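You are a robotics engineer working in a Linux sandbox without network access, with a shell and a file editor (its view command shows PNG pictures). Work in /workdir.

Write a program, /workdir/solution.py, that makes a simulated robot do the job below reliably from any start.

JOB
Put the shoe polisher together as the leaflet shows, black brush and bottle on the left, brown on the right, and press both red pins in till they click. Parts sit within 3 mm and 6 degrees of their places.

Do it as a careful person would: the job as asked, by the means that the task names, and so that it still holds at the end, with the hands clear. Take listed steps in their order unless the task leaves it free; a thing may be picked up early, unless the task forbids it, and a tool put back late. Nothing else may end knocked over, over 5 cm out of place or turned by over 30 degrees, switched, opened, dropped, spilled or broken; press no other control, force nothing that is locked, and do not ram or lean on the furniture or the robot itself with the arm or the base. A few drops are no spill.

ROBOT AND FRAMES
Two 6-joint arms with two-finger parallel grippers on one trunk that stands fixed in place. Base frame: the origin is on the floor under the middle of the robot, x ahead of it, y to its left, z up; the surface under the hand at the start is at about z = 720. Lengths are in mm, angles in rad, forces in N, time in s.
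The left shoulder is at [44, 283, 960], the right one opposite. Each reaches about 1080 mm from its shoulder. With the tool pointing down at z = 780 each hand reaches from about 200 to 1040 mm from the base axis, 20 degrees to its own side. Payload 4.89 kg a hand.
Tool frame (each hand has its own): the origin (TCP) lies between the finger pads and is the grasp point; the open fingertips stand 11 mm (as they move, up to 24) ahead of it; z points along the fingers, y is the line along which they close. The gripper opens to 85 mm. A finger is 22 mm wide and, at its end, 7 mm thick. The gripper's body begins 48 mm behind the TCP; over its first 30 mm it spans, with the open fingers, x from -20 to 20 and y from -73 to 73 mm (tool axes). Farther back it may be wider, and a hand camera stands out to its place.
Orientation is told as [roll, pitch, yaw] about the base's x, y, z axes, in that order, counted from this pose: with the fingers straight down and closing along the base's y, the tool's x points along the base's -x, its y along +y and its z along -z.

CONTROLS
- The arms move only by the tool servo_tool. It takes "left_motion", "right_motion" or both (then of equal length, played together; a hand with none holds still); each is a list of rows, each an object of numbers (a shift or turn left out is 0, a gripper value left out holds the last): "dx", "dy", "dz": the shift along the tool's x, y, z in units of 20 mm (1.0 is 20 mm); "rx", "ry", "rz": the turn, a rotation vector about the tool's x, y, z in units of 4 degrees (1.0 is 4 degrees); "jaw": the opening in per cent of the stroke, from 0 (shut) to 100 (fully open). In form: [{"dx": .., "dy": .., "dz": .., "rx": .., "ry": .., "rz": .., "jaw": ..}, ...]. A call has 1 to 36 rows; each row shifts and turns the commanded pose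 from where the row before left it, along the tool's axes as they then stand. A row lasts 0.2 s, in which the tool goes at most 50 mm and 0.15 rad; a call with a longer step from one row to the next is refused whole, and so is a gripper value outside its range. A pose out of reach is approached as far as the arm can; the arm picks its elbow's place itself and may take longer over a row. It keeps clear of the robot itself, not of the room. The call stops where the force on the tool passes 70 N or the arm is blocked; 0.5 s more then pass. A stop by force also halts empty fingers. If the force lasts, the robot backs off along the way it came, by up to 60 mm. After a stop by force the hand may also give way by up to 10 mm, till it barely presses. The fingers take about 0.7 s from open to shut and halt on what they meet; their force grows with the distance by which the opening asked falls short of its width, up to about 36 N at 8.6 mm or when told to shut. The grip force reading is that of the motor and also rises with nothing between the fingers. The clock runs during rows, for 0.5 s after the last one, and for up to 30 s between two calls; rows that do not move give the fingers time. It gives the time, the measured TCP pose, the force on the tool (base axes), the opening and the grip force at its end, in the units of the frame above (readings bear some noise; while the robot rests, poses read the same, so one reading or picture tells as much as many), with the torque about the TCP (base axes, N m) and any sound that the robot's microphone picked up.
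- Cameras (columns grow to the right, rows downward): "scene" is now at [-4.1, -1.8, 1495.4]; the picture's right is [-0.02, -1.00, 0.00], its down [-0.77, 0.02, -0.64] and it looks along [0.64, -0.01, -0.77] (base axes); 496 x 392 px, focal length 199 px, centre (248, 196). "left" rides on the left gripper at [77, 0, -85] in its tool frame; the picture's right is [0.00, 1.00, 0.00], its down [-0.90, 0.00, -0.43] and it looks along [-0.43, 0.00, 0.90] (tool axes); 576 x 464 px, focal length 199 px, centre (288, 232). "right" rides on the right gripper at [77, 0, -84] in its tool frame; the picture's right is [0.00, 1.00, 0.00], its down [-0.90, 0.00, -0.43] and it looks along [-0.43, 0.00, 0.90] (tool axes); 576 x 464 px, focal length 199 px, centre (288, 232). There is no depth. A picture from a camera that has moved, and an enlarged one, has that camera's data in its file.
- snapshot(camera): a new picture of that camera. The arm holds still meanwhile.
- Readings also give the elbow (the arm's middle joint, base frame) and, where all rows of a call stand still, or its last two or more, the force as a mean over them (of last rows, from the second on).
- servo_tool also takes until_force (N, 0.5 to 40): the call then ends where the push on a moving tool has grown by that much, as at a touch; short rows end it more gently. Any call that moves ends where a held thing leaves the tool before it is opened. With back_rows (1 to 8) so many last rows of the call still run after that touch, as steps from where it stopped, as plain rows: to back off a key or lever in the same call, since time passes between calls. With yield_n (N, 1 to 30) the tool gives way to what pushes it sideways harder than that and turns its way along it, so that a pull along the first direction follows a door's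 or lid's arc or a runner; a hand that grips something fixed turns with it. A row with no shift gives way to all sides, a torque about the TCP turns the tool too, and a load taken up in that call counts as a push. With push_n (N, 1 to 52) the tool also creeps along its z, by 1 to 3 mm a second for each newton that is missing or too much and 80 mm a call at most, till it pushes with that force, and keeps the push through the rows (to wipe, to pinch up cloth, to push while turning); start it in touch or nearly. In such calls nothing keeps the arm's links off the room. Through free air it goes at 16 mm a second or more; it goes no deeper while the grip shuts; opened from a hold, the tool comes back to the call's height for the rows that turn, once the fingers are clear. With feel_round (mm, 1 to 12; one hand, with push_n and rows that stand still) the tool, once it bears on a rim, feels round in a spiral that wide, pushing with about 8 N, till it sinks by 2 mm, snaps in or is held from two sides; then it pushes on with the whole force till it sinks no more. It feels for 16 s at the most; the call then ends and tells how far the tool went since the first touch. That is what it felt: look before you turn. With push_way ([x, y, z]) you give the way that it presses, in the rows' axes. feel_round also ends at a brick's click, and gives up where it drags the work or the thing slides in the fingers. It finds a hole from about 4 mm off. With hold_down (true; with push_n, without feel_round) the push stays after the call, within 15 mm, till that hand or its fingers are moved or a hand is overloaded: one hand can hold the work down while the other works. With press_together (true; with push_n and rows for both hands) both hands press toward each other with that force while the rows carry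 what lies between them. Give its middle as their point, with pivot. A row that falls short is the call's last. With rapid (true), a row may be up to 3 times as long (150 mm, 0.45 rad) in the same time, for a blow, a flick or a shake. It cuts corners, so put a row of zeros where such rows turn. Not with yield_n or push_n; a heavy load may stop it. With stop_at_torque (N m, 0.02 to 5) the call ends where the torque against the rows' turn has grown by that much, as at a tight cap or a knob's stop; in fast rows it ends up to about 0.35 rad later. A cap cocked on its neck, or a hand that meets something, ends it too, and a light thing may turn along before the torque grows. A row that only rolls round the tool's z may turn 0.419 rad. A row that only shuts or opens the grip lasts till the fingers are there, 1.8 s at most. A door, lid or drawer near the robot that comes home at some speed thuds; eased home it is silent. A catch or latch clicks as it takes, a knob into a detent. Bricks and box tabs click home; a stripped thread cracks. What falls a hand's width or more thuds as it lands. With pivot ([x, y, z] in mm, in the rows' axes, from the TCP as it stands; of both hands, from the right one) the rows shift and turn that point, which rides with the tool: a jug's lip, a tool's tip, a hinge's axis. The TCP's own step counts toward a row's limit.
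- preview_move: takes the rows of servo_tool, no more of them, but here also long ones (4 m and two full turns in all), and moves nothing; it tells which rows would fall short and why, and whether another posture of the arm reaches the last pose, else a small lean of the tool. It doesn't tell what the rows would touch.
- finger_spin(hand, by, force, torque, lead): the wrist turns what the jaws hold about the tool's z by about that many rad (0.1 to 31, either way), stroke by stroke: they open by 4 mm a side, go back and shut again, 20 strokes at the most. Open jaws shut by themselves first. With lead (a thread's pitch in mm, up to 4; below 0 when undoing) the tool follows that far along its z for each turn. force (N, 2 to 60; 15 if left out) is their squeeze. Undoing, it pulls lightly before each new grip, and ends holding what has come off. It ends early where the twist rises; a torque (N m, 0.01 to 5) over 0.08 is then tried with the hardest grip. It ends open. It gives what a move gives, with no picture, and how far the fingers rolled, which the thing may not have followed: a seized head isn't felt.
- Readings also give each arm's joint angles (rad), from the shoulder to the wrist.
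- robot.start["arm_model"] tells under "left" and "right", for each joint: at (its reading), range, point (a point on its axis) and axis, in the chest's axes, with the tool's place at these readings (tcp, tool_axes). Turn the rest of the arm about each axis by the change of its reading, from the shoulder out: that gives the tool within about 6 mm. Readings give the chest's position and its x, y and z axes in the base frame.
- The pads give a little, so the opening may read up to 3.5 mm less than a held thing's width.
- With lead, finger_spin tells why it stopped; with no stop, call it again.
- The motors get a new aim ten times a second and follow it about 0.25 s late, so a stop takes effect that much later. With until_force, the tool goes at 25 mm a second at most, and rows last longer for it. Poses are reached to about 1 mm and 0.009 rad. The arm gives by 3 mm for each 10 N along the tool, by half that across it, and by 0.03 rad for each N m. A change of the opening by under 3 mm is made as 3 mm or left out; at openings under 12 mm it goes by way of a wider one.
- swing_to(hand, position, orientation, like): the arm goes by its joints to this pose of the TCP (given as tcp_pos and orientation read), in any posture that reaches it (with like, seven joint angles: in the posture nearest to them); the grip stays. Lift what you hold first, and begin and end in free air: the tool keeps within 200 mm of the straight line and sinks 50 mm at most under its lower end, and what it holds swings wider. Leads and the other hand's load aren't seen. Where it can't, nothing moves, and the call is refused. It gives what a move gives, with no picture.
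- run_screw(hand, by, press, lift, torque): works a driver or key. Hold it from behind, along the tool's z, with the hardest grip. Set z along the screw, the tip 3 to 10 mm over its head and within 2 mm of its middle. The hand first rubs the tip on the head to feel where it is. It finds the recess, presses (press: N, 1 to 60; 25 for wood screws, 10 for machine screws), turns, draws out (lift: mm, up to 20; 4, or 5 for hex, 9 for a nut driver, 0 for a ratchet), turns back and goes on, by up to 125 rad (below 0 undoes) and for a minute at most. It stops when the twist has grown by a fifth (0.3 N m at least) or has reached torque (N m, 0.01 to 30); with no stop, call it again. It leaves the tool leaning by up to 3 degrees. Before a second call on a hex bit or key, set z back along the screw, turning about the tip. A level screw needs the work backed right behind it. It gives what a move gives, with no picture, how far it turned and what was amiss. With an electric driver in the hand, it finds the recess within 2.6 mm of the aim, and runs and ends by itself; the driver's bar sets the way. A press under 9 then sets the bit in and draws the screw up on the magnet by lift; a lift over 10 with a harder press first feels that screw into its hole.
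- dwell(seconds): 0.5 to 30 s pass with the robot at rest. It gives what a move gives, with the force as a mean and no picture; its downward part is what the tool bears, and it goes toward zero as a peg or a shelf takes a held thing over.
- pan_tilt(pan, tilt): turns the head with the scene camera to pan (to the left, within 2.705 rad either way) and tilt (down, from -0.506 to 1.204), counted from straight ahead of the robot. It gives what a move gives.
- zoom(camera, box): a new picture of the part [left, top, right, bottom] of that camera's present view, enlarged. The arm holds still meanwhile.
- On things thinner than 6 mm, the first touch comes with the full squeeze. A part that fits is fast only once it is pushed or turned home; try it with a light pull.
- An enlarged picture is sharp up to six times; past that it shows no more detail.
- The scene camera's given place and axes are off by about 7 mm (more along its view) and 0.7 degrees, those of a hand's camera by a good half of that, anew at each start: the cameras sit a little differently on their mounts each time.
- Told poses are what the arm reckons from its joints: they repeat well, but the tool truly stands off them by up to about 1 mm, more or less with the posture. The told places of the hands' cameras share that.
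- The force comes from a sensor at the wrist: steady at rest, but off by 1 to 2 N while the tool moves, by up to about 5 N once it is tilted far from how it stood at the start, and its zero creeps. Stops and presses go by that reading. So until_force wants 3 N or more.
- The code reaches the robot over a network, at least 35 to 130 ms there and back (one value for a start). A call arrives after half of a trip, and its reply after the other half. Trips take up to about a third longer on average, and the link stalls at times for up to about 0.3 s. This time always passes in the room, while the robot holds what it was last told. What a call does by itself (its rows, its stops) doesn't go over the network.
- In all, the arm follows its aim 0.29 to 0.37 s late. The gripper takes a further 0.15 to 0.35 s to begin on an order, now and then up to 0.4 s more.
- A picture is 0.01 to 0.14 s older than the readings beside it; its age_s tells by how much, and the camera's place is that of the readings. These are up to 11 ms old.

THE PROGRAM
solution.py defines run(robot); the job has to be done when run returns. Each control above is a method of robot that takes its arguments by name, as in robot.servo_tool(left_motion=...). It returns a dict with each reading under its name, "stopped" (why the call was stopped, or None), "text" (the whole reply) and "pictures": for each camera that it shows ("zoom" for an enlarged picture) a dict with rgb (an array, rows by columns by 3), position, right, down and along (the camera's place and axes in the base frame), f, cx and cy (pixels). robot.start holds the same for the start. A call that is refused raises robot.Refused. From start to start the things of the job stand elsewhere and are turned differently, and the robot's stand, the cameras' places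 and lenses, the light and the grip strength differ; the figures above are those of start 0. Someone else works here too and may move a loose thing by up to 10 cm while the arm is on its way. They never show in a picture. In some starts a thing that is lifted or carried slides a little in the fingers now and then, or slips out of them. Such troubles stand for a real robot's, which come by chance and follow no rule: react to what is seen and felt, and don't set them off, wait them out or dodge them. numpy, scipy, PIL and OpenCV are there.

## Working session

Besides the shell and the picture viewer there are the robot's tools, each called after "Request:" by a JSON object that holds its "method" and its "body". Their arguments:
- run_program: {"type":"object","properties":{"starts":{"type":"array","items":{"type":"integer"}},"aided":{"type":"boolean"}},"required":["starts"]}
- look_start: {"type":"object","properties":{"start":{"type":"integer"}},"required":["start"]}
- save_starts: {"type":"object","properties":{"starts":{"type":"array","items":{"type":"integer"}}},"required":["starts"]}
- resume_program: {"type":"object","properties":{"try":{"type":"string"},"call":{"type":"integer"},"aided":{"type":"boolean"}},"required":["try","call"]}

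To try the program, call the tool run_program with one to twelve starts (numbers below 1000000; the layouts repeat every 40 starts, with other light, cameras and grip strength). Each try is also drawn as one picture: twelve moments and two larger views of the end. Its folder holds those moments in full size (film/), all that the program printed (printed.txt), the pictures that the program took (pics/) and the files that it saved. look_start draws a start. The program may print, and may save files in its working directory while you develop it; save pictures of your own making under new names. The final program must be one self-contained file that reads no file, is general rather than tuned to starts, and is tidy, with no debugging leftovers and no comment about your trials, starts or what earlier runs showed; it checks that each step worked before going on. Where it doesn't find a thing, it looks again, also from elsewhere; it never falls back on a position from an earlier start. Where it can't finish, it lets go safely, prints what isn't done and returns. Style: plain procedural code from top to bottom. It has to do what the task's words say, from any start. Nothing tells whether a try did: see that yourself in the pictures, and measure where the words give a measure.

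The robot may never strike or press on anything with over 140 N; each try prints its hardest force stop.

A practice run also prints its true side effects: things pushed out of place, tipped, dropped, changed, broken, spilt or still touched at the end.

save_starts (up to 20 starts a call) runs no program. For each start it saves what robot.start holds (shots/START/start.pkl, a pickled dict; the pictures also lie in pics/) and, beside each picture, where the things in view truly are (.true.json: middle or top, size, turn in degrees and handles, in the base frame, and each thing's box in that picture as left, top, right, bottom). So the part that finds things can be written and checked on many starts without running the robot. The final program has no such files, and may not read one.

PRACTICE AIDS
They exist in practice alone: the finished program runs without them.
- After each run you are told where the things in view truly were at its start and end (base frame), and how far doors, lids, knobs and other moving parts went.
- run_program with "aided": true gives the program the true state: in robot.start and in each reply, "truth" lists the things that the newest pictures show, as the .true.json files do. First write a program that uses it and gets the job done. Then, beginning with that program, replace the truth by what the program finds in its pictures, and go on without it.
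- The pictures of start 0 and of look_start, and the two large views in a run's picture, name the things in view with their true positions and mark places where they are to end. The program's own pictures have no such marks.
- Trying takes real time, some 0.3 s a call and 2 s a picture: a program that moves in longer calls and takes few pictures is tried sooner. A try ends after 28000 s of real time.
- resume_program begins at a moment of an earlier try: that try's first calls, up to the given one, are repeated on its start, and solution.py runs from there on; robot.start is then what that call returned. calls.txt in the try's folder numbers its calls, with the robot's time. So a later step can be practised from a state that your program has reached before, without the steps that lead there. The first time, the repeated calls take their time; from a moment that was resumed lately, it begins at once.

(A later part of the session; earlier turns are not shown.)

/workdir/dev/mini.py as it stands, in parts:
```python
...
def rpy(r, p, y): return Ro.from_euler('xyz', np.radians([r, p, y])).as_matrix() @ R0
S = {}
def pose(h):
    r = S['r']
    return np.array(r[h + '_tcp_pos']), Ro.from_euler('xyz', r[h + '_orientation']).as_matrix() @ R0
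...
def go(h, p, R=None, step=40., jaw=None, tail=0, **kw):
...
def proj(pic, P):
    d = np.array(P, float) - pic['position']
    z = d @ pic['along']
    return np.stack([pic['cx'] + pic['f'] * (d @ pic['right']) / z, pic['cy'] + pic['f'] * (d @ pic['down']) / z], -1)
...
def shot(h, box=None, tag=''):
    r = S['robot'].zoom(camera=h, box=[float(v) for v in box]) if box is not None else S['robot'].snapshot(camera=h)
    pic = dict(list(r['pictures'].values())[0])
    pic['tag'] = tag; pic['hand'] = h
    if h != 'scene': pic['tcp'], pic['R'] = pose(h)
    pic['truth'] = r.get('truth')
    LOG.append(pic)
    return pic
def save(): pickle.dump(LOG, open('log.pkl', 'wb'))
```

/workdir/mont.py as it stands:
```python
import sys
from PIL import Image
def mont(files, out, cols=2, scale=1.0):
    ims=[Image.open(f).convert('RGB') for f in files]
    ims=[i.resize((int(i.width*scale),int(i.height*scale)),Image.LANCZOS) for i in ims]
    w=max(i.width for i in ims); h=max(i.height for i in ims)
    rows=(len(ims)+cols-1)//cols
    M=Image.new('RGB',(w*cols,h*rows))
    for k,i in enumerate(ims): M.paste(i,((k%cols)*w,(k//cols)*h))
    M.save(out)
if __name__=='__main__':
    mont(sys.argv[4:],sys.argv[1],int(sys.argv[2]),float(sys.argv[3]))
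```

Request:
{"method": "run_program", "body": {"starts": [0]}}

```text
start 0: the program ran to its end; ended at 17 s after 14 calls; force stops 0; side effects: none; picture: runs/003_start0/film.png
truly, at the start (base frame, mm): metal flange middle [585.0, 220.0, 747.0], turned 0.0 degrees; black brush wheel middle [695.0, 265.0, 772.0], turned 0.0 degrees; yellow spacer middle [585.0, 320.0, 742.0], turned 180.0 degrees; felt buff middle [695.0, 332.0, 771.0], turned 0.0 degrees; metal flange middle [585.0, 270.0, 747.0], turned 0.0 degrees; green splash guard middle [719.0, 173.0, 789.0], turned -90.0 degrees; black cream bottle middle [459.0, 200.0, 766.0], turned 112.0 degrees; metal flange middle [585.0, -360.0, 747.0], turned 0.0 degrees; brown brush wheel middle [695.0, -406.0, 772.0], turned 0.0 degrees; yellow spacer middle [585.0, -460.0, 742.0], turned 180.0 degrees; felt buff middle [695.0, -472.0, 771.0], turned 0.0 degrees; metal flange middle [585.0, -410.0, 747.0], turned 0.0 degrees; green splash guard middle [703.0, -315.0, 736.0], turned 10.0 degrees; brown cream bottle middle [534.0, -320.0, 766.0], turned -96.0 degrees; red locking pin middle [502.0, 380.0, 731.0], turned -177.0 degrees; red locking pin middle [497.0, -440.0, 736.0], turned 18.0 degrees
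truly, at the end (base frame, mm): metal flange middle [585.0, 220.0, 747.0], turned 0.0 degrees; black brush wheel middle [695.0, 265.0, 772.0], turned 0.0 degrees; yellow spacer middle [585.0, 320.0, 742.0], turned 180.0 degrees; felt buff middle [695.0, 332.0, 771.0], turned 0.0 degrees; metal flange middle [585.0, 270.0, 747.0], turned 0.0 degrees; green splash guard middle [719.0, 173.0, 789.0], turned -90.0 degrees; metal flange middle [585.0, -360.0, 747.0], turned 0.0 degrees; brown brush wheel middle [695.0, -406.0, 772.0], turned 0.0 degrees; yellow spacer middle [585.0, -460.0, 742.0], turned 180.0 degrees; felt buff middle [695.0, -472.0, 771.0], turned 0.0 degrees; metal flange middle [585.0, -410.0, 747.0], turned 0.0 degrees; green splash guard middle [703.0, -315.0, 736.0], turned 10.0 degrees; brown cream bottle middle [534.0, -320.0, 766.0], turned -96.0 degrees; red locking pin middle [497.0, -440.0, 736.0], turned 18.0 degrees; shoe polisher middle [600.0, -70.0, 777.0], turned -90.0 degrees; blue work board middle [590.0, -70.0, 735.0], turned -90.0 degrees
left t 1.9 err [-1.1  0.2 -0.3] [0.11 0.   0.  ] F [0.2, 0.1, 0.6] T [-0.01, 0.04, 0.02] gap 85.0 0.0 None [] None
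time_s: 1.9
left_tcp_pos: [598.9, 60.2, 949.7]
left_orientation: [0.002, 0.0, 0.0]
left_contact_force: [0.2, 0.1, 0.6]
left_torque: [-0.01, 0.04, 0.02]
left_finger_gap: 85.0
left_gripper_force: 0.0
left_joint angles: [0.382, 0.424, 0.0, 1.555, 1.977, 1.573, 0.382]
left_elbow: [219.9, 348.2, 1347.0]
right_tcp_pos: [581.9, -400.4, 1102.7]
right_orientation: [-0.002, 0.0, 0.0]
right_contact_force: [0.3, 0.3, 0.2]
right_torque: [-0.04, 0.05, 0.0]
right_finger_gap: 85.0
right_gripper_force: 0.0
right_joint angles: [-0.222, 0.035, 0.0, 1.639, 1.674, 1.573, -0.22]
right_elbow: [75.8, -415.9, 1384.9]
left joints allow a turn about the tool's z of: [3.316, -2.618]
chest position: [-0.2, 0.0, 960.1]
chest axes: [[1.0, -0.0001, 0.0], [0.0001, 1.0, -0.0001], [0.0, 0.0001, 1.0]]
head pan, tilt: [-0.023, 0.878]
left t 2.9 err [0.7 0.3 0. ] [0. 0. 0.] F [0.5, 0.1, 0.2] T [-0.04, 0.07, 0.0] gap 85.0 0.1 None [] None
left t 4.7 err [-0.5 -0.4  0.5] [0. 0. 0.] F [0.5, -0.2, 0.2] T [0.04, 0.08, 0.0] gap 85.0 0.1 None [] None
left t 8.8 err [-0.1 -0.2 -0.4] [0.11 0.   0.07] F [0.7, 0.3, 0.0] T [-0.04, 0.1, -0.02] gap 85.0 0.1 None [] None
left t 13.2 err [ 0.  -0.2  0.4] [-0.21  0.   -0.11] F [0.2, 0.1, -1.6] T [-0.18, 0.02, -0.03] gap 85.0 0.0 None [] None
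left t 16.4 err [0.2 0.2 0. ] [-0.08  0.02 -0.08] F [-0.7, 0.2, -0.6] T [-0.04, -0.14, -0.06] gap 0.0 28.8 None [] None
```

```bash
cd /workdir; ls runs/003_start0 runs/003_start0/pics; P=runs/003_start0/pics; python3 mont.py v/a.png 3 1.0 $(ls $P/*.png | grep -v 000_)
```

```text
runs/003_start0:
calls.txt
film
film.png
log.pkl
pics
printed.txt
solution.py

runs/003_start0/pics:
000_left.json
000_left.png
000_right.json
000_right.png
000_scene.json
000_scene.png
002_left.json
002_left.png
005_left.json
005_left.png
006_zoom.json
006_zoom.png
009_left.json
009_left.png
010_zoom.json
010_zoom.png
012_left.json
012_left.png
015_left.json
015_left.png
016_zoom.json
016_zoom.png
```

View /workdir/v/a.png

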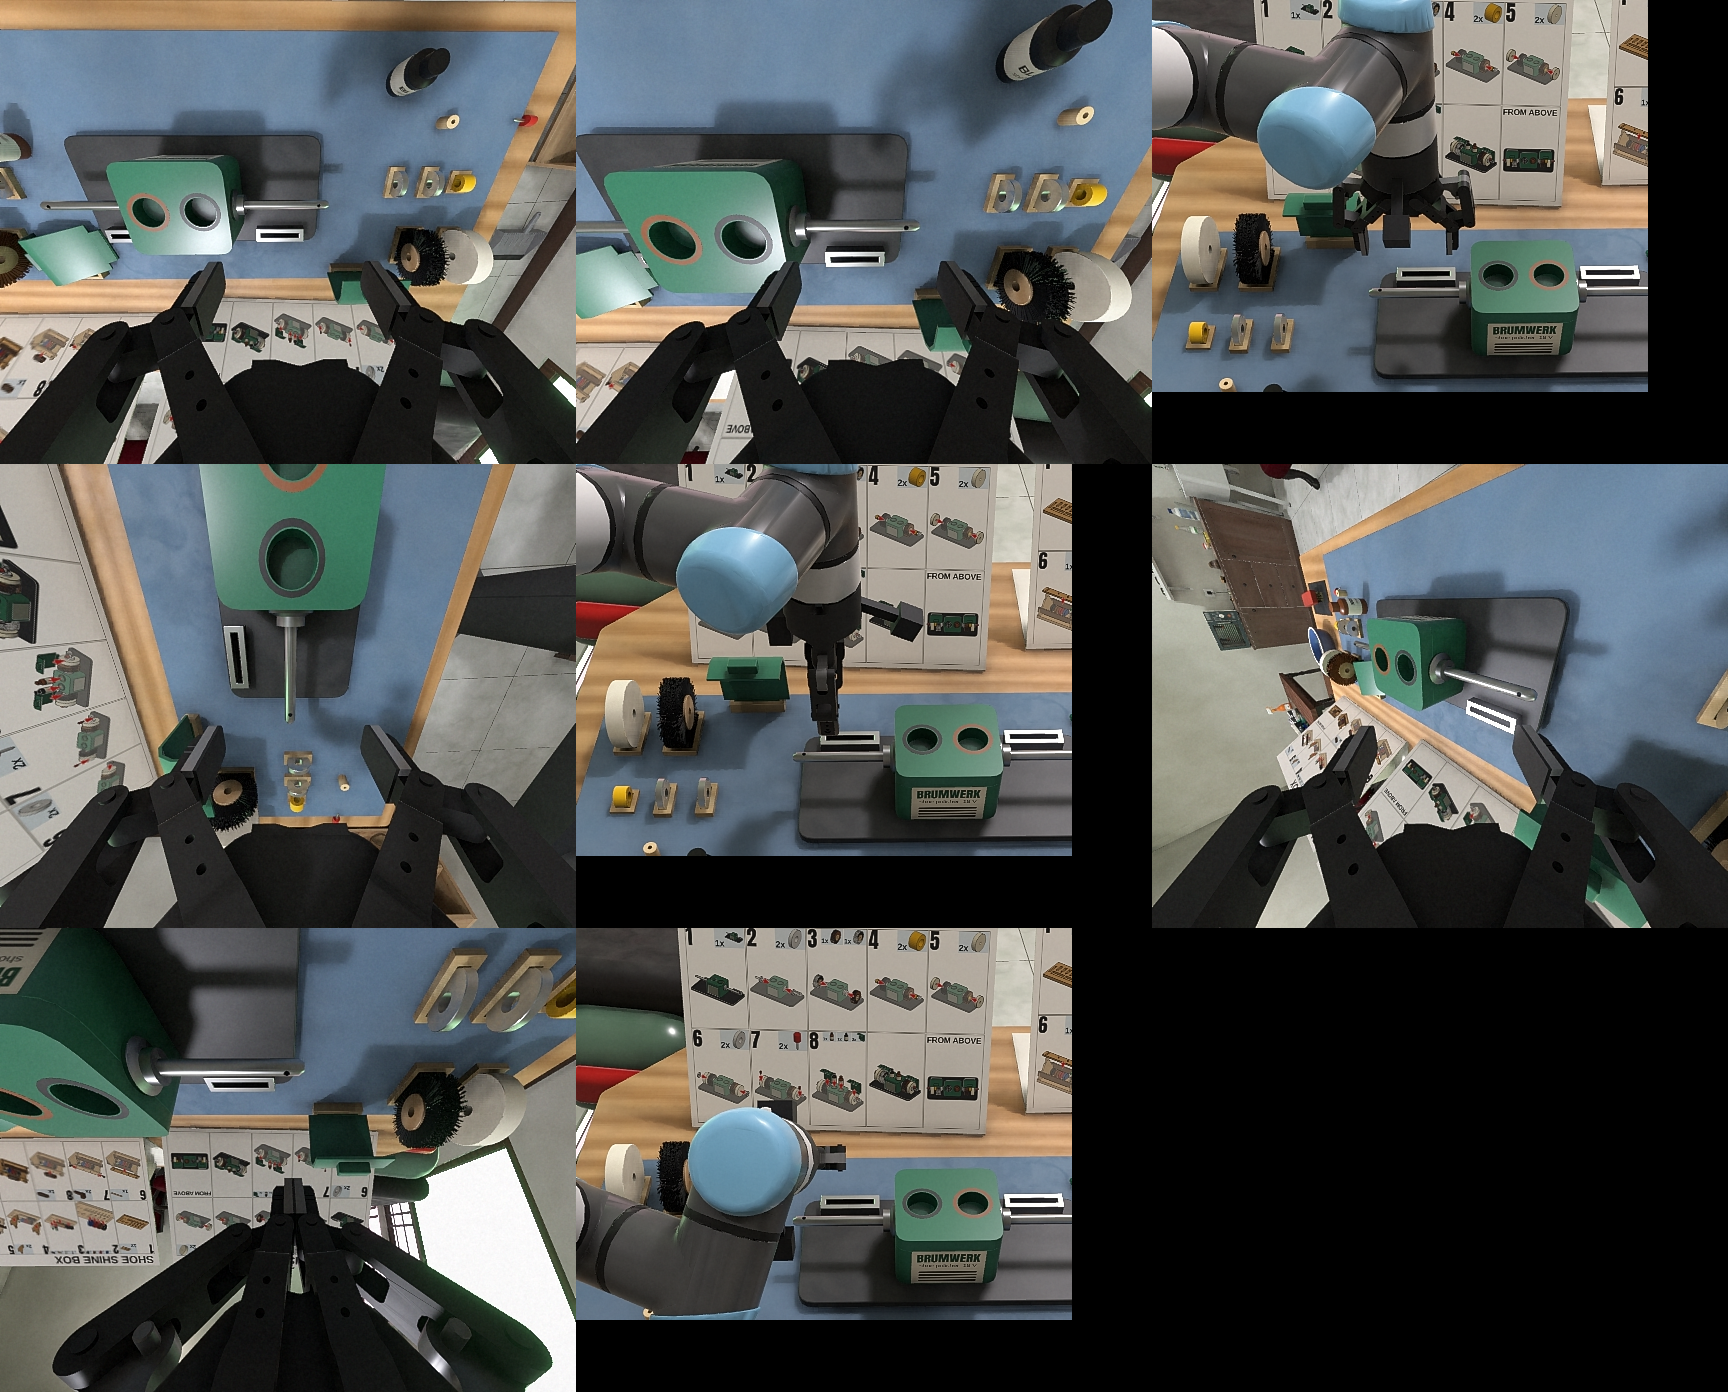

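```bash
cd /workdir; cat >> dev/mini.py <<'EOF'
CAM = np.array([77., 0, -85]); CA = np.array([-0.4305, 0, 0.9026])
def camto(h, c, R, **kw):
    return go(h, np.array(c, float) - R @ CAM, R, tail=2, **kw)
def zoomat(h, P, half, tag=''):
    p, R = pose(h)
    pic = dict(position=p + R @ CAM, along=R @ CA, right=R[:, 1], down=R @ np.array([-0.9026, 0, -0.4305]), f=199.4, cx=288, cy=232)
    u, v = proj(pic, P)
    w = max(48, half); hh = w * 464 / 576
    u = np.clip(u, w, 576 - w); v = np.clip(v, hh, 464 - hh)
    return shot(h, [u - w, v - hh, u + w, v + hh], tag)
EOF
cp dev/mini.py solution.py; cat >> solution.py <<'EOF'
def run(robot):
    S['robot'] = robot; S['r'] = robot.start
    h = 'left'
    camto(h, [690, 80, 960], rpy(0, -60, 0))
    shot(h)
    for u in (170, 250, 330, 410):
        shot(h, [u - 48, 90, u + 48, 167], 'leaf')
    camto(h, [600, 60, 1000], rpy(0, 0, 0))
    for c, o in [([600, 60, 960], (0, 0, 0)), ([600, -70, 1000], (0, 0, 0)), ([480, -70, 1000], (0, -20, 0)), ([450, 40, 900], (0, -40, 0)), ([600, 200, 950], (0, -20, -90)), ([700, 60, 1000], (0, 20, 0)), ([600, 0, 1000], (0, 0, 90))]:
        camto(h, c, rpy(*o))
        shot(h, None, 'body')
        zoomat(h, [600, -70, 810], 100, 'body')
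        zoomat(h, [600, 95, 790], 48, 'tip')
        zoomat(h, [650, 50, 750], 60, 'sock')
    for c, o in [([719, 173, 1020], (0, 0, 0)), ([560, 173, 950], (0, -30, 0)), ([715, -20, 1000], (0, -20, 90)), ([700, 330, 1020], (0, -20, -90)), ([600, 100, 930], (0, -30, 30))]:
        camto(h, c, rpy(*o))
        zoomat(h, [719, 173, 789], 90, 'guard')
    save()
EOF
```

```text
(no output)
```

Request:
{"method": "run_program", "body": {"starts": [0], "aided": true}}

```text
start 0: the program ran to its end; ended at 49 s after 52 calls; force stops 0; side effects: none; picture: runs/004_start0/film.png
truly, at the start (base frame, mm): metal flange middle [585.0, 220.0, 747.0], turned 0.0 degrees; black brush wheel middle [695.0, 265.0, 772.0], turned 0.0 degrees; yellow spacer middle [585.0, 320.0, 742.0], turned 180.0 degrees; felt buff middle [695.0, 332.0, 771.0], turned 0.0 degrees; metal flange middle [585.0, 270.0, 747.0], turned 0.0 degrees; green splash guard middle [719.0, 173.0, 789.0], turned -90.0 degrees; black cream bottle middle [459.0, 200.0, 766.0], turned 112.0 degrees; metal flange middle [585.0, -360.0, 747.0], turned 0.0 degrees; brown brush wheel middle [695.0, -406.0, 772.0], turned 0.0 degrees; yellow spacer middle [585.0, -460.0, 742.0], turned 180.0 degrees; felt buff middle [695.0, -472.0, 771.0], turned 0.0 degrees; metal flange middle [585.0, -410.0, 747.0], turned 0.0 degrees; green splash guard middle [703.0, -315.0, 736.0], turned 10.0 degrees; brown cream bottle middle [534.0, -320.0, 766.0], turned -96.0 degrees; red locking pin middle [502.0, 380.0, 731.0], turned -177.0 degrees; red locking pin middle [497.0, -440.0, 736.0], turned 18.0 degrees
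truly, at the end (base frame, mm): metal flange middle [585.0, 220.0, 747.0], turned 0.0 degrees; black brush wheel middle [695.0, 265.0, 772.0], turned 0.0 degrees; yellow spacer middle [585.0, 320.0, 742.0], turned 180.0 degrees; felt buff middle [695.0, 332.0, 771.0], turned 0.0 degrees; metal flange middle [585.0, 270.0, 747.0], turned 0.0 degrees; green splash guard middle [719.0, 173.0, 789.0], turned -90.0 degrees; black cream bottle middle [459.0, 200.0, 766.0], turned 112.0 degrees; metal flange middle [585.0, -360.0, 747.0], turned 0.0 degrees; brown brush wheel middle [695.0, -406.0, 772.0], turned 0.0 degrees; yellow spacer middle [585.0, -460.0, 742.0], turned 180.0 degrees; felt buff middle [695.0, -472.0, 771.0], turned 0.0 degrees; metal flange middle [585.0, -410.0, 747.0], turned 0.0 degrees; green splash guard middle [703.0, -315.0, 736.0], turned 10.0 degrees; brown cream bottle middle [534.0, -320.0, 766.0], turned -96.0 degrees; red locking pin middle [502.0, 380.0, 731.0], turned -177.0 degrees; red locking pin middle [497.0, -440.0, 736.0], turned 18.0 degrees
left t 2.9 err [-0.4  0.3  0.1] [ 0.06  0.07 -0.02] F [-1.0, 0.3, -1.2] T [-0.05, -0.23, -0.1] gap 85.0 0.1 None [] None
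left t 6.4 err [-0.2 -1.   0. ] [ 0.17 -0.29  0.17] F [0.4, 0.0, 0.4] T [0.0, 0.07, -0.01] gap 85.0 0.0 None [] None
left t 7.9 err [ 0.4  0.1 -0.3] [-0.29  0.23 -0.29] F [0.5, 0.6, 0.3] T [-0.07, 0.06, 0.01] gap 85.0 0.1 None [] None
left t 10.5 err [-0.7 -0.4 -0.6] [ 0.12 -0.29  0.17] F [0.2, 0.1, 0.2] T [-0.01, 0.04, 0.0] gap 85.0 0.1 None [] None
left t 12.7 err [0.2 0.5 0.7] [-0.11  0.29 -0.21] F [-0.3, -0.1, -0.6] T [0.0, -0.07, -0.03] gap 85.0 0.0 None [] None
left t 15.1 err [0.4 0.4 0.2] [0.09 0.01 0.19] F [-0.5, -0.3, -0.9] T [0.01, -0.17, -0.02] gap 85.0 0.0 None [] None
left t 19.3 err [-0.2 -0.3  0.2] [-0.28 -0.    0.1 ] F [0.3, 0.2, -0.6] T [-0.07, 0.06, -0.03] gap 85.0 0.0 None [] None
left t 23.5 err [ 0.  -0.6 -0.2] [ 0.22 -0.12 -0.19] F [0.3, 0.1, -0.1] T [0.02, 0.06, 0.03] gap 85.0 0.0 None [] None
left t 28.0 err [ 0.  -0.2 -0.2] [0.17 0.   0.01] F [0.5, -0.2, 0.2] T [0.05, 0.06, -0.01] gap 85.0 0.0 None [] None
left t 32.2 err [ 0.5  0.5 -0.5] [ 0.11  0.17 -0.11] F [0.5, -0.2, 0.1] T [0.02, 0.07, 0.0] gap 85.0 0.0 None [] None
left t 34.5 err [-0.9 -1.   0. ] [-0.25 -0.2   0.26] F [-0.3, -0.3, -0.2] T [0.02, -0.07, -0.02] gap 85.0 0.0 None [] None
left t 38.3 err [0.4 0.2 0.3] [ 0.23 -0.   -0.27] F [0.4, 0.3, 0.0] T [0.0, 0.05, 0.01] gap 85.0 0.0 None [] None
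left t 44.6 err [ 0.1 -0.1 -0.4] [-0.11 -0.    0.22] F [0.7, -0.3, -0.8] T [0.0, 0.09, -0.04] gap 85.0 0.0 None [] None
left t 49.2 err [-0.2  0.4 -0.6] [ 0.01 -0.22  0.14] F [-0.5, 0.0, 0.3] T [-0.02, -0.02, -0.03] gap 85.0 0.0 None [] None
```

```bash
cd /workdir; cat > dev/show.py <<'EOF'
import sys, pickle, numpy as np, cv2
def montage(ims, out, cols=3, scale=1.0, labels=None):
    ims=[cv2.resize(np.ascontiguousarray(i).astype(np.uint8),None,fx=scale,fy=scale,interpolation=cv2.INTER_AREA if scale<1 else cv2.INTER_CUBIC) for i in ims]
    h=max(i.shape[0] for i in ims); w=max(i.shape[1] for i in ims)
    M=np.zeros((h*((len(ims)+cols-1)//cols),w*cols,3),np.uint8)
    for k,i in enumerate(ims):
        if labels: cv2.putText(i,str(labels[k]),(4,16),0,0.55,(255,255,0),1,cv2.LINE_AA)
        M[(k//cols)*h:(k//cols)*h+i.shape[0],(k%cols)*w:(k%cols)*w+i.shape[1]]=i
    cv2.imwrite(out,M[...,::-1])
if __name__=='__main__':
    L=pickle.load(open(sys.argv[1]+'/log.pkl','rb'))
    sel=sys.argv[2].split(',')
    idx=[i for i,p in enumerate(L) if p['tag'] in sel or str(i) in sel]
    montage([L[i]['rgb'] for i in idx],sys.argv[5] if len(sys.argv)>5 else 'v/a.png',int(sys.argv[3]),float(sys.argv[4]),[f"{i} {L[i]['tag']}" for i in idx])
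EOF
python3 dev/show.py runs/004_start0 0,leaf 3 0.9; python3 dev/show.py runs/004_start0 guard,sock 4 0.7 v/b.png
```

```text
(no output)
```

View /workdir/v/a.png

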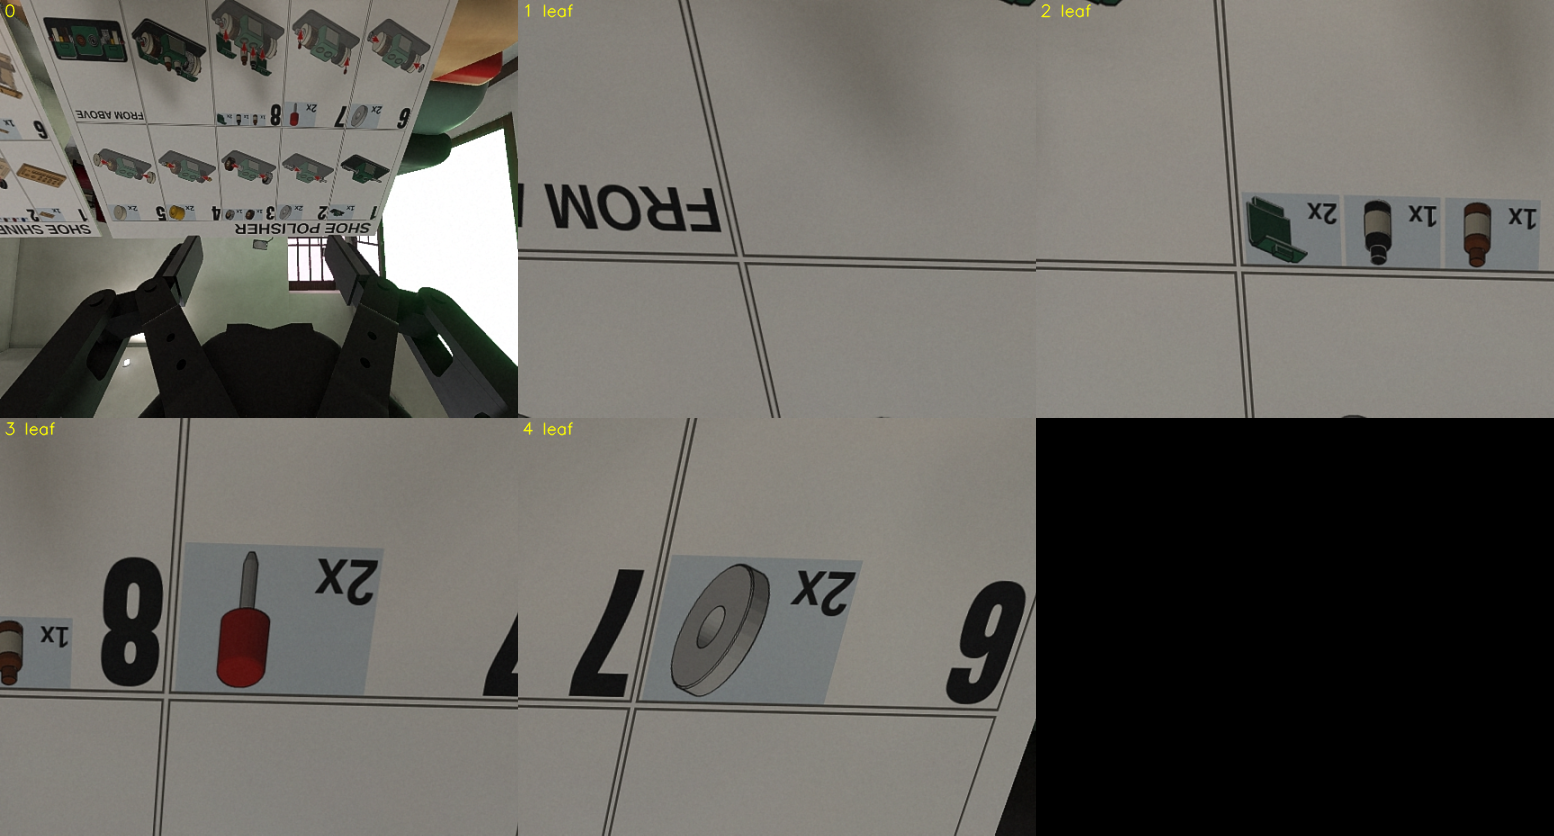

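View /workdir/v/b.png

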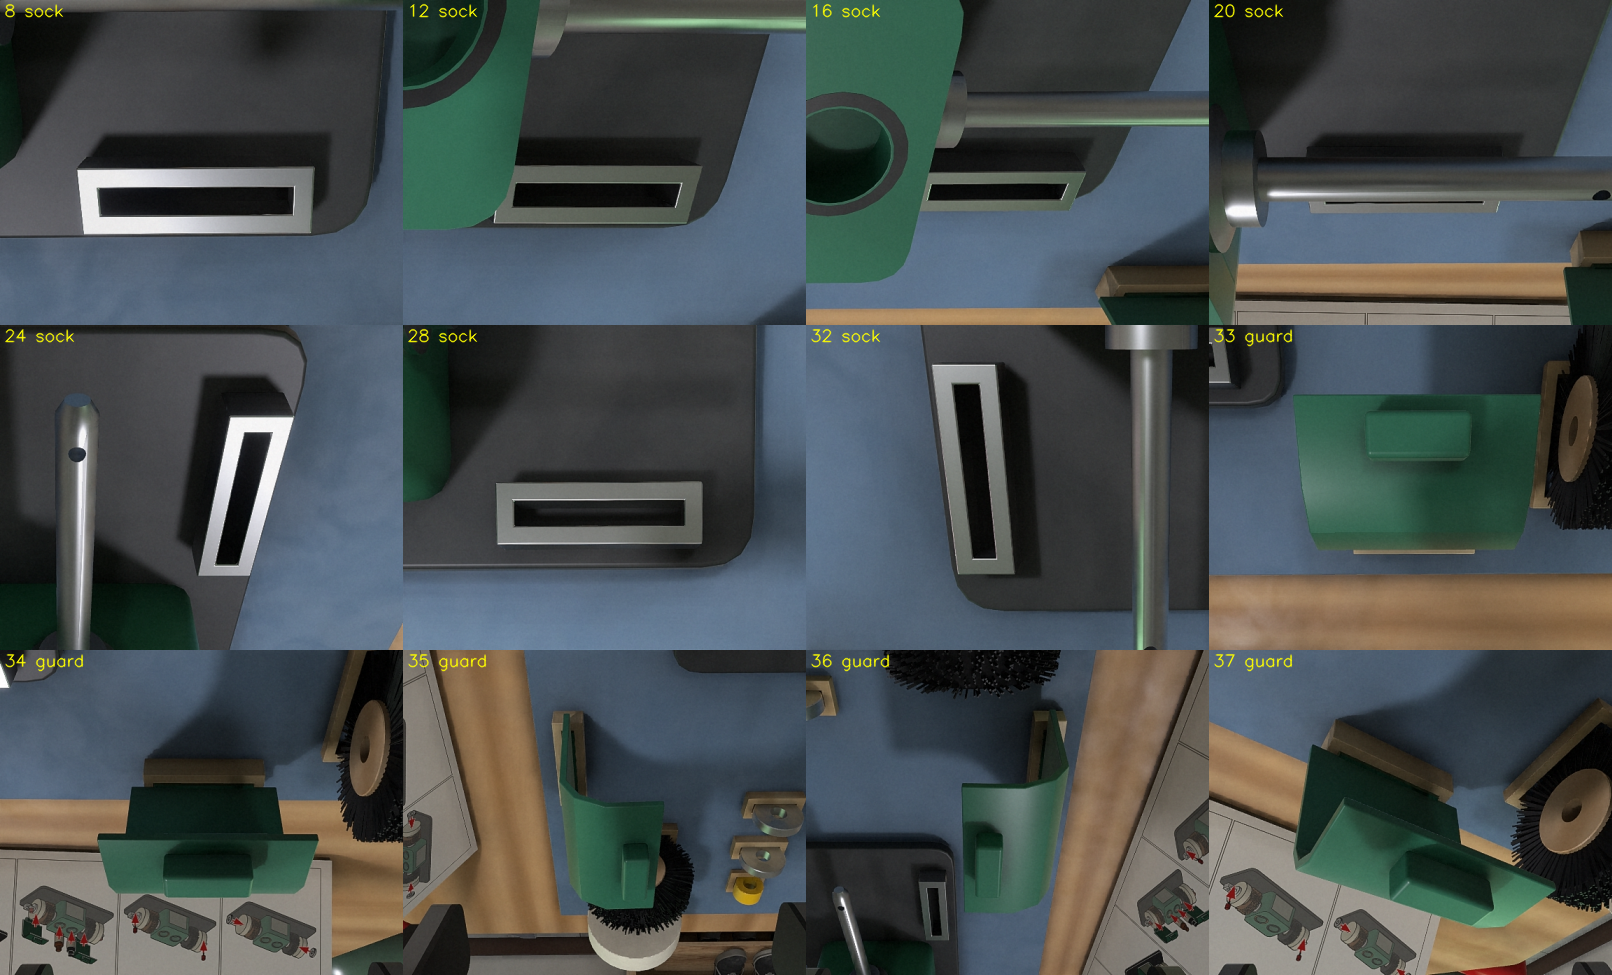

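```bash
cd /workdir; cp dev/mini.py solution.py; cat >> solution.py <<'EOF'
def run(robot):
    S['robot'] = robot; S['r'] = robot.start
    h = 'left'
    camto(h, [690, 80, 960], rpy(0, -60, 0))
    for u in (98, 188, 275, 360):
        shot(h, [u - 48, 5, u + 48, 5+77+10], 'leaf')
    camto(h, [700, 0, 1000], rpy(0, -30, 0))
    for c, o in [([719, -20, 1000], (0, -30, 90)),([719, -40, 880], (0, -35, 90)), ([745, -40, 880], (0, -35, 90)), ([680, -40, 950], (0, -35, 90))]:
        camto(h, c, rpy(*o))
        zoomat(h, [719, 150, 789], 90, 'guard')
    for c, o in [([560, 250, 1000], (0, 0, 0)), ([560, 270, 930], (0, 0, 0)), ([470, 340, 900], (0, -10, 0)), ([585, 130, 930], (0, -20, 90)), ([500, 80, 930], (0, -20, 90))]:
        camto(h, c, rpy(*o))
        zoomat(h, [585, 270, 747], 70, 'fl')
        zoomat(h, [502, 380, 731], 48, 'pin')
        zoomat(h, [459, 200, 766], 60, 'bot')
        zoomat(h, [695, 300, 772], 70, 'wheel')
    camto(h, [500, 250, 1100], rpy(0,0,0))
    h = 'right'
    for c, o in [([690, -315, 1000], (0, 0, 0)), ([560, -300, 950], (0, -20, 0)), ([700, -150, 950], (0, -20, -90)), ([470, -440, 900], (0, 0, 0)), ([420, -420, 850], (0, -20, 0))]:
        camto(h, c, rpy(*o))
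        zoomat(h, [703, -315, 750], 80, 'lguard')
        zoomat(h, [497, -440, 736], 48, 'rpin')
    save()
EOF
```

```text
(no output)
```

Request:
{"method": "run_program", "body": {"starts": [0], "aided": true}}

```text
start 0: the program ran to its end; ended at 48 s after 55 calls; force stops 0; side effects: none; picture: runs/005_start0/film.png
truly, at the start (base frame, mm): metal flange middle [585.0, 220.0, 747.0], turned 0.0 degrees; black brush wheel middle [695.0, 265.0, 772.0], turned 0.0 degrees; yellow spacer middle [585.0, 320.0, 742.0], turned 180.0 degrees; felt buff middle [695.0, 332.0, 771.0], turned 0.0 degrees; metal flange middle [585.0, 270.0, 747.0], turned 0.0 degrees; green splash guard middle [719.0, 173.0, 789.0], turned -90.0 degrees; black cream bottle middle [459.0, 200.0, 766.0], turned 112.0 degrees; metal flange middle [585.0, -360.0, 747.0], turned 0.0 degrees; brown brush wheel middle [695.0, -406.0, 772.0], turned 0.0 degrees; yellow spacer middle [585.0, -460.0, 742.0], turned 180.0 degrees; felt buff middle [695.0, -472.0, 771.0], turned 0.0 degrees; metal flange middle [585.0, -410.0, 747.0], turned 0.0 degrees; green splash guard middle [703.0, -315.0, 736.0], turned 10.0 degrees; brown cream bottle middle [534.0, -320.0, 766.0], turned -96.0 degrees; red locking pin middle [502.0, 380.0, 731.0], turned -177.0 degrees; red locking pin middle [497.0, -440.0, 736.0], turned 18.0 degrees
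truly, at the end (base frame, mm): metal flange middle [585.0, 220.0, 747.0], turned 0.0 degrees; black brush wheel middle [695.0, 265.0, 772.0], turned 0.0 degrees; yellow spacer middle [585.0, 320.0, 742.0], turned 180.0 degrees; felt buff middle [695.0, 332.0, 771.0], turned 0.0 degrees; metal flange middle [585.0, 270.0, 747.0], turned 0.0 degrees; green splash guard middle [719.0, 173.0, 789.0], turned -90.0 degrees; black cream bottle middle [459.0, 200.0, 766.0], turned 112.0 degrees; metal flange middle [585.0, -360.0, 747.0], turned 0.0 degrees; brown brush wheel middle [695.0, -406.0, 772.0], turned 0.0 degrees; yellow spacer middle [585.0, -460.0, 742.0], turned 180.0 degrees; felt buff middle [695.0, -472.0, 771.0], turned 0.0 degrees; metal flange middle [585.0, -410.0, 747.0], turned 0.0 degrees; green splash guard middle [703.0, -315.0, 736.0], turned 10.0 degrees; brown cream bottle middle [534.0, -320.0, 766.0], turned -96.0 degrees; red locking pin middle [502.0, 380.0, 731.0], turned -177.0 degrees; red locking pin middle [497.0, -440.0, 736.0], turned 18.0 degrees
left t 2.9 err [-0.4  0.3  0.1] [ 0.06  0.07 -0.02] F [-1.0, 0.3, -1.2] T [-0.05, -0.23, -0.1] gap 85.0 0.1 None [] None
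left t 5.5 err [-0.1 -1.3 -0.4] [ 0.1  -0.08 -0.06] F [-0.1, 0.1, -0.6] T [-0.03, -0.06, -0.04] gap 85.0 0.0 None [] None
left t 9.2 err [-0.1  0.8  0.3] [-0.32 -0.25  0.16] F [0.2, 0.0, 0.2] T [0.03, 0.02, 0.02] gap 85.0 0.1 None [] None
left t 11.1 err [-0.9  0.2 -0.2] [ 0.12  0.14 -0.12] F [0.4, 0.2, 0.5] T [-0.04, 0.04, 0.03] gap 85.0 0.1 None [] None
left t 12.5 err [0.4 0.1 0.3] [ 0.12  0.14 -0.12] F [0.0, -0.2, -0.2] T [0.06, -0.01, 0.01] gap 85.0 0.1 None [] None
left t 14.3 err [ 0.1 -0.  -0.3] [-0.11 -0.14  0.09] F [0.0, -0.2, 0.2] T [0.03, 0.01, 0.0] gap 85.0 0.0 None [] None
left t 18.2 err [ 0.1 -0.1 -0.2] [-0.11 -0.17 -0.  ] F [0.1, -0.1, 0.3] T [0.04, 0.02, 0.0] gap 85.0 0.0 None [] None
left t 20.3 err [-0.9  0.2  0.5] [0.   0.23 0.  ] F [0.9, 0.2, 0.3] T [-0.02, 0.12, 0.01] gap 85.0 0.0 None [] None
left t 22.5 err [ 0.7  0.3 -0.2] [ 0.11 -0.08 -0.09] F [0.3, 0.0, -0.6] T [-0.01, 0.02, -0.02] gap 85.0 0.1 None [] None
left t 26.7 err [-0.2  0.4  0.2] [0.11 0.   0.18] F [-0.1, -0.2, 0.3] T [0.04, -0.02, -0.01] gap 85.0 0.2 None [] None
left t 28.9 err [-0.5 -0.3  0.7] [-0.29  0.16 -0.04] F [0.3, 0.0, 0.4] T [0.0, 0.03, 0.01] gap 85.0 0.1 None [] None
left t 33.1 err [0.1 0.  0.3] [ 0.   -0.23  0.11] F [0.3, 0.0, -0.1] T [-0.01, 0.05, -0.01] gap 85.0 0.1 None [] None
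right t 35.6 err [-0.5  0.  -0.4] [-0.11  0.    0.  ] F [0.0, 0.1, 0.2] T [-0.02, -0.01, -0.01] gap 85.0 0.0 None [] None
right t 37.5 err [ 0.7 -0.2  0.3] [ 0.22  0.   -0.04] F [1.0, -0.4, 1.0] T [0.03, 0.17, 0.03] gap 85.0 0.1 None [] None
right t 41.5 err [-0.6  0.6  0. ] [-0.17 -0.    0.1 ] F [0.6, 0.6, 0.0] T [-0.08, 0.06, -0.04] gap 85.0 0.1 None [] None
right t 45.5 err [ 0.   0.4 -0.9] [ 0.23 -0.11  0.  ] F [0.3, 0.3, -0.1] T [-0.04, 0.05, 0.0] gap 85.0 0.1 None [] None
right t 47.4 err [-0.1 -0.2  0.1] [ 0.16  0.12 -0.06] F [0.9, 0.1, 1.1] T [-0.04, 0.16, 0.0] gap 85.0 0.2 None [] None
```

```bash
cd /workdir; python3 - <<'EOF'
import sys; sys.path.insert(0,'dev')
from show import *
L=pickle.load(open('runs/005_start0/log.pkl','rb'))
montage([p['rgb'][::-1,::-1] for p in L[:4]]+[p['rgb'] for p in L[4:8]],'v/a.png',4,0.75,list(range(8)))
EOF
python3 dev/show.py runs/005_start0 12,13,14,15,16,17,18,19,20,22,28,30,32,35,37 5 0.6 v/b.png
```

```text
(no output)
```

View /workdir/v/a.png

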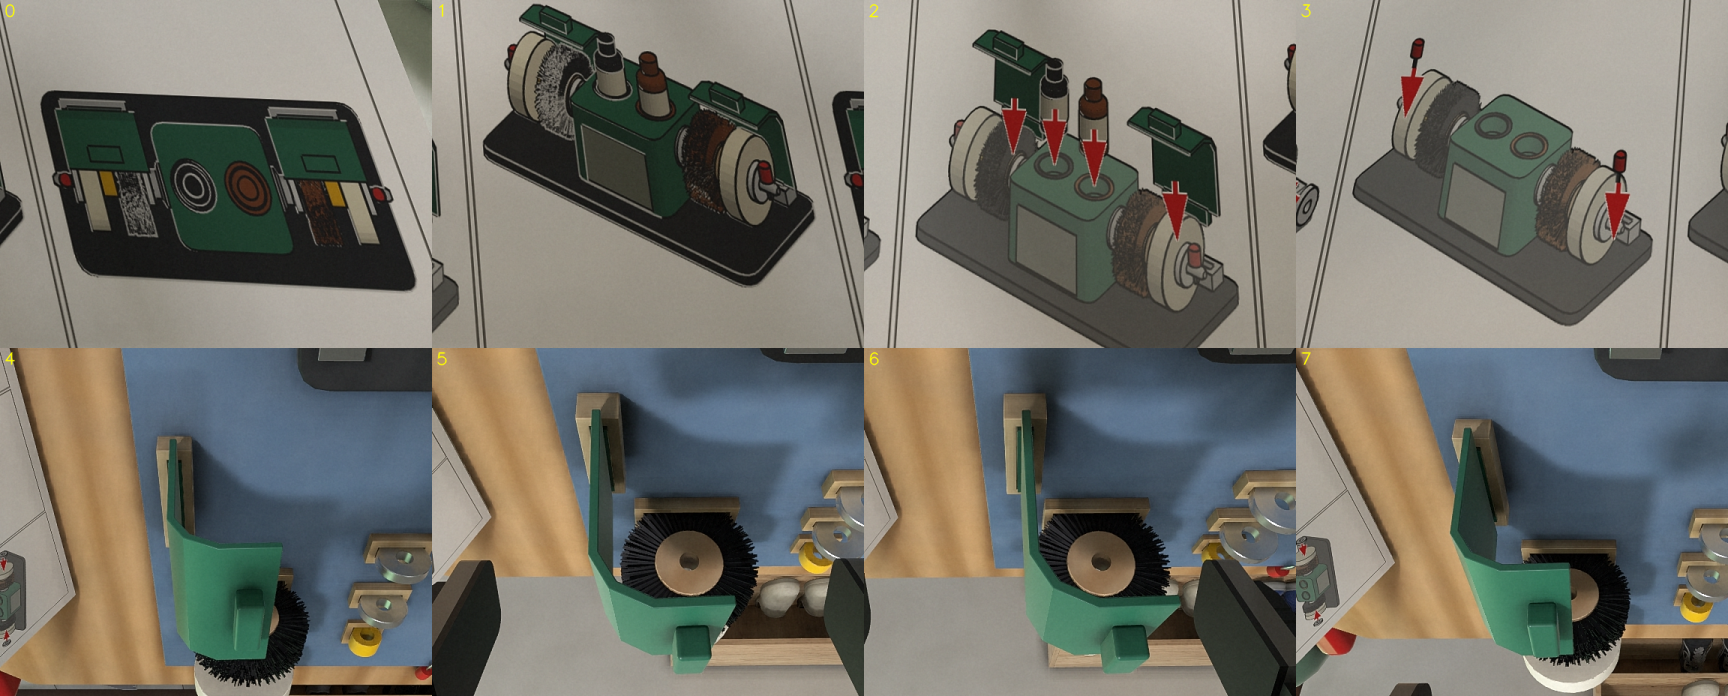

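View /workdir/v/b.png

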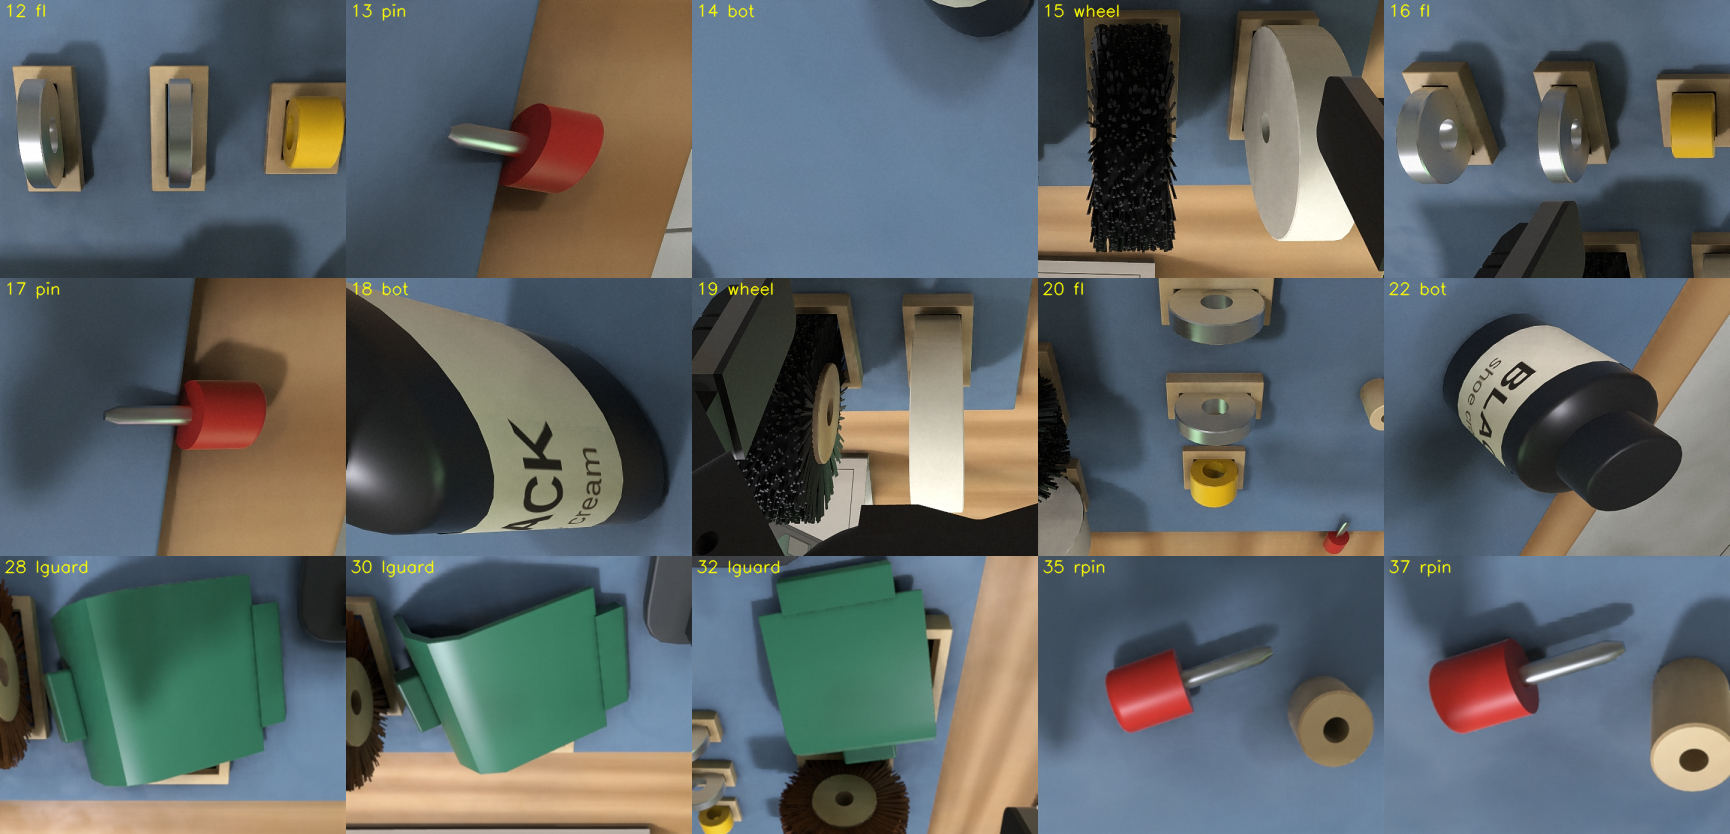

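```bash
cd /workdir; python3 dev/show.py runs/004_start0 10,14,18,22,7,19 3 1.0 v/a.png; python3 - <<'EOF'
import pickle,numpy as np
L=pickle.load(open('/workdir/runs/004_start0/log.pkl','rb'))
names={}
for p in L:
    for t in p['truth'] or []: names[t['name']]=t
for n,t in names.items(): print(t)
print(L[10]['f'],L[10]['cx'],L[10]['cy'],L[10]['position'],L[10]['right'],L[10]['age_s'])
EOF
```

```text
{'name': 'metal flange', 'centre': [585.0, -410.0, 747.0], 'size': [37.0, 37.0, 8.0], 'yaw': 0.0, 'tilt': 90, 'foot_top_z': [729.0, 766.0]}
{'name': 'black brush wheel', 'centre': [695.0, 265.0, 772.0], 'size': [87.0, 87.0, 30.0], 'yaw': 0.0, 'tilt': 90, 'foot_top_z': [729.0, 816.0]}
{'name': 'felt buff', 'centre': [695.0, -472.0, 771.0], 'size': [83.0, 83.0, 22.0], 'yaw': 0.0, 'tilt': 90, 'foot_top_z': [729.0, 812.0]}
{'name': 'green splash guard', 'centre': [703.0, -315.0, 736.0], 'size': [88.0, 56.0, 122.0], 'yaw': 10.0, 'tilt': 65, 'foot_top_z': [685.0, 787.0]}
{'name': 'black cream bottle', 'centre': [459.0, 200.0, 766.0], 'size': [34.0, 34.0, 75.0], 'yaw': 112.0, 'tilt': 0, 'foot_top_z': [729.0, 804.0]}
{'name': 'brown brush wheel', 'centre': [695.0, -406.0, 772.0], 'size': [87.0, 87.0, 30.0], 'yaw': 0.0, 'tilt': 90, 'foot_top_z': [729.0, 816.0]}
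{'name': 'yellow spacer', 'centre': [585.0, -460.0, 742.0], 'size': [25.0, 25.0, 16.0], 'yaw': 180.0, 'tilt': 90, 'foot_top_z': [729.0, 754.0]}
{'name': 'brown cream bottle', 'centre': [534.0, -320.0, 766.0], 'size': [34.0, 34.0, 75.0], 'yaw': -96.0, 'tilt': 0, 'foot_top_z': [729.0, 804.0]}
{'name': 'red locking pin', 'centre': [497.0, -440.0, 736.0], 'size': [14.0, 14.0, 36.0], 'yaw': 18.0, 'tilt': 90, 'foot_top_z': [727.0, 744.0]}
{'name': 'leaflet', 'centre': [924.0, 64.0, 853.0], 'size': [420.0, 193.0, 265.0], 'yaw': -93.0, 'tilt': 0, 'foot_top_z': [720.0, 985.0]}
{'name': 'shoe polisher', 'centre': [600.0, -70.0, 777.0], 'size': [359.0, 160.0, 96.0], 'yaw': -90.0, 'tilt': 0, 'foot_top_z': [729.0, 825.0]}
{'name': 'blue work board', 'centre': [590.0, -70.0, 735.0], 'size': [900.0, 360.0, 31.0], 'yaw': -90.0, 'tilt': 0, 'foot_top_z': [720.0, 751.0]}
574.2 286.6 505.2 [599.3 -70.4 999.7] [-0.0044  1.      0.0018] 0.127
```

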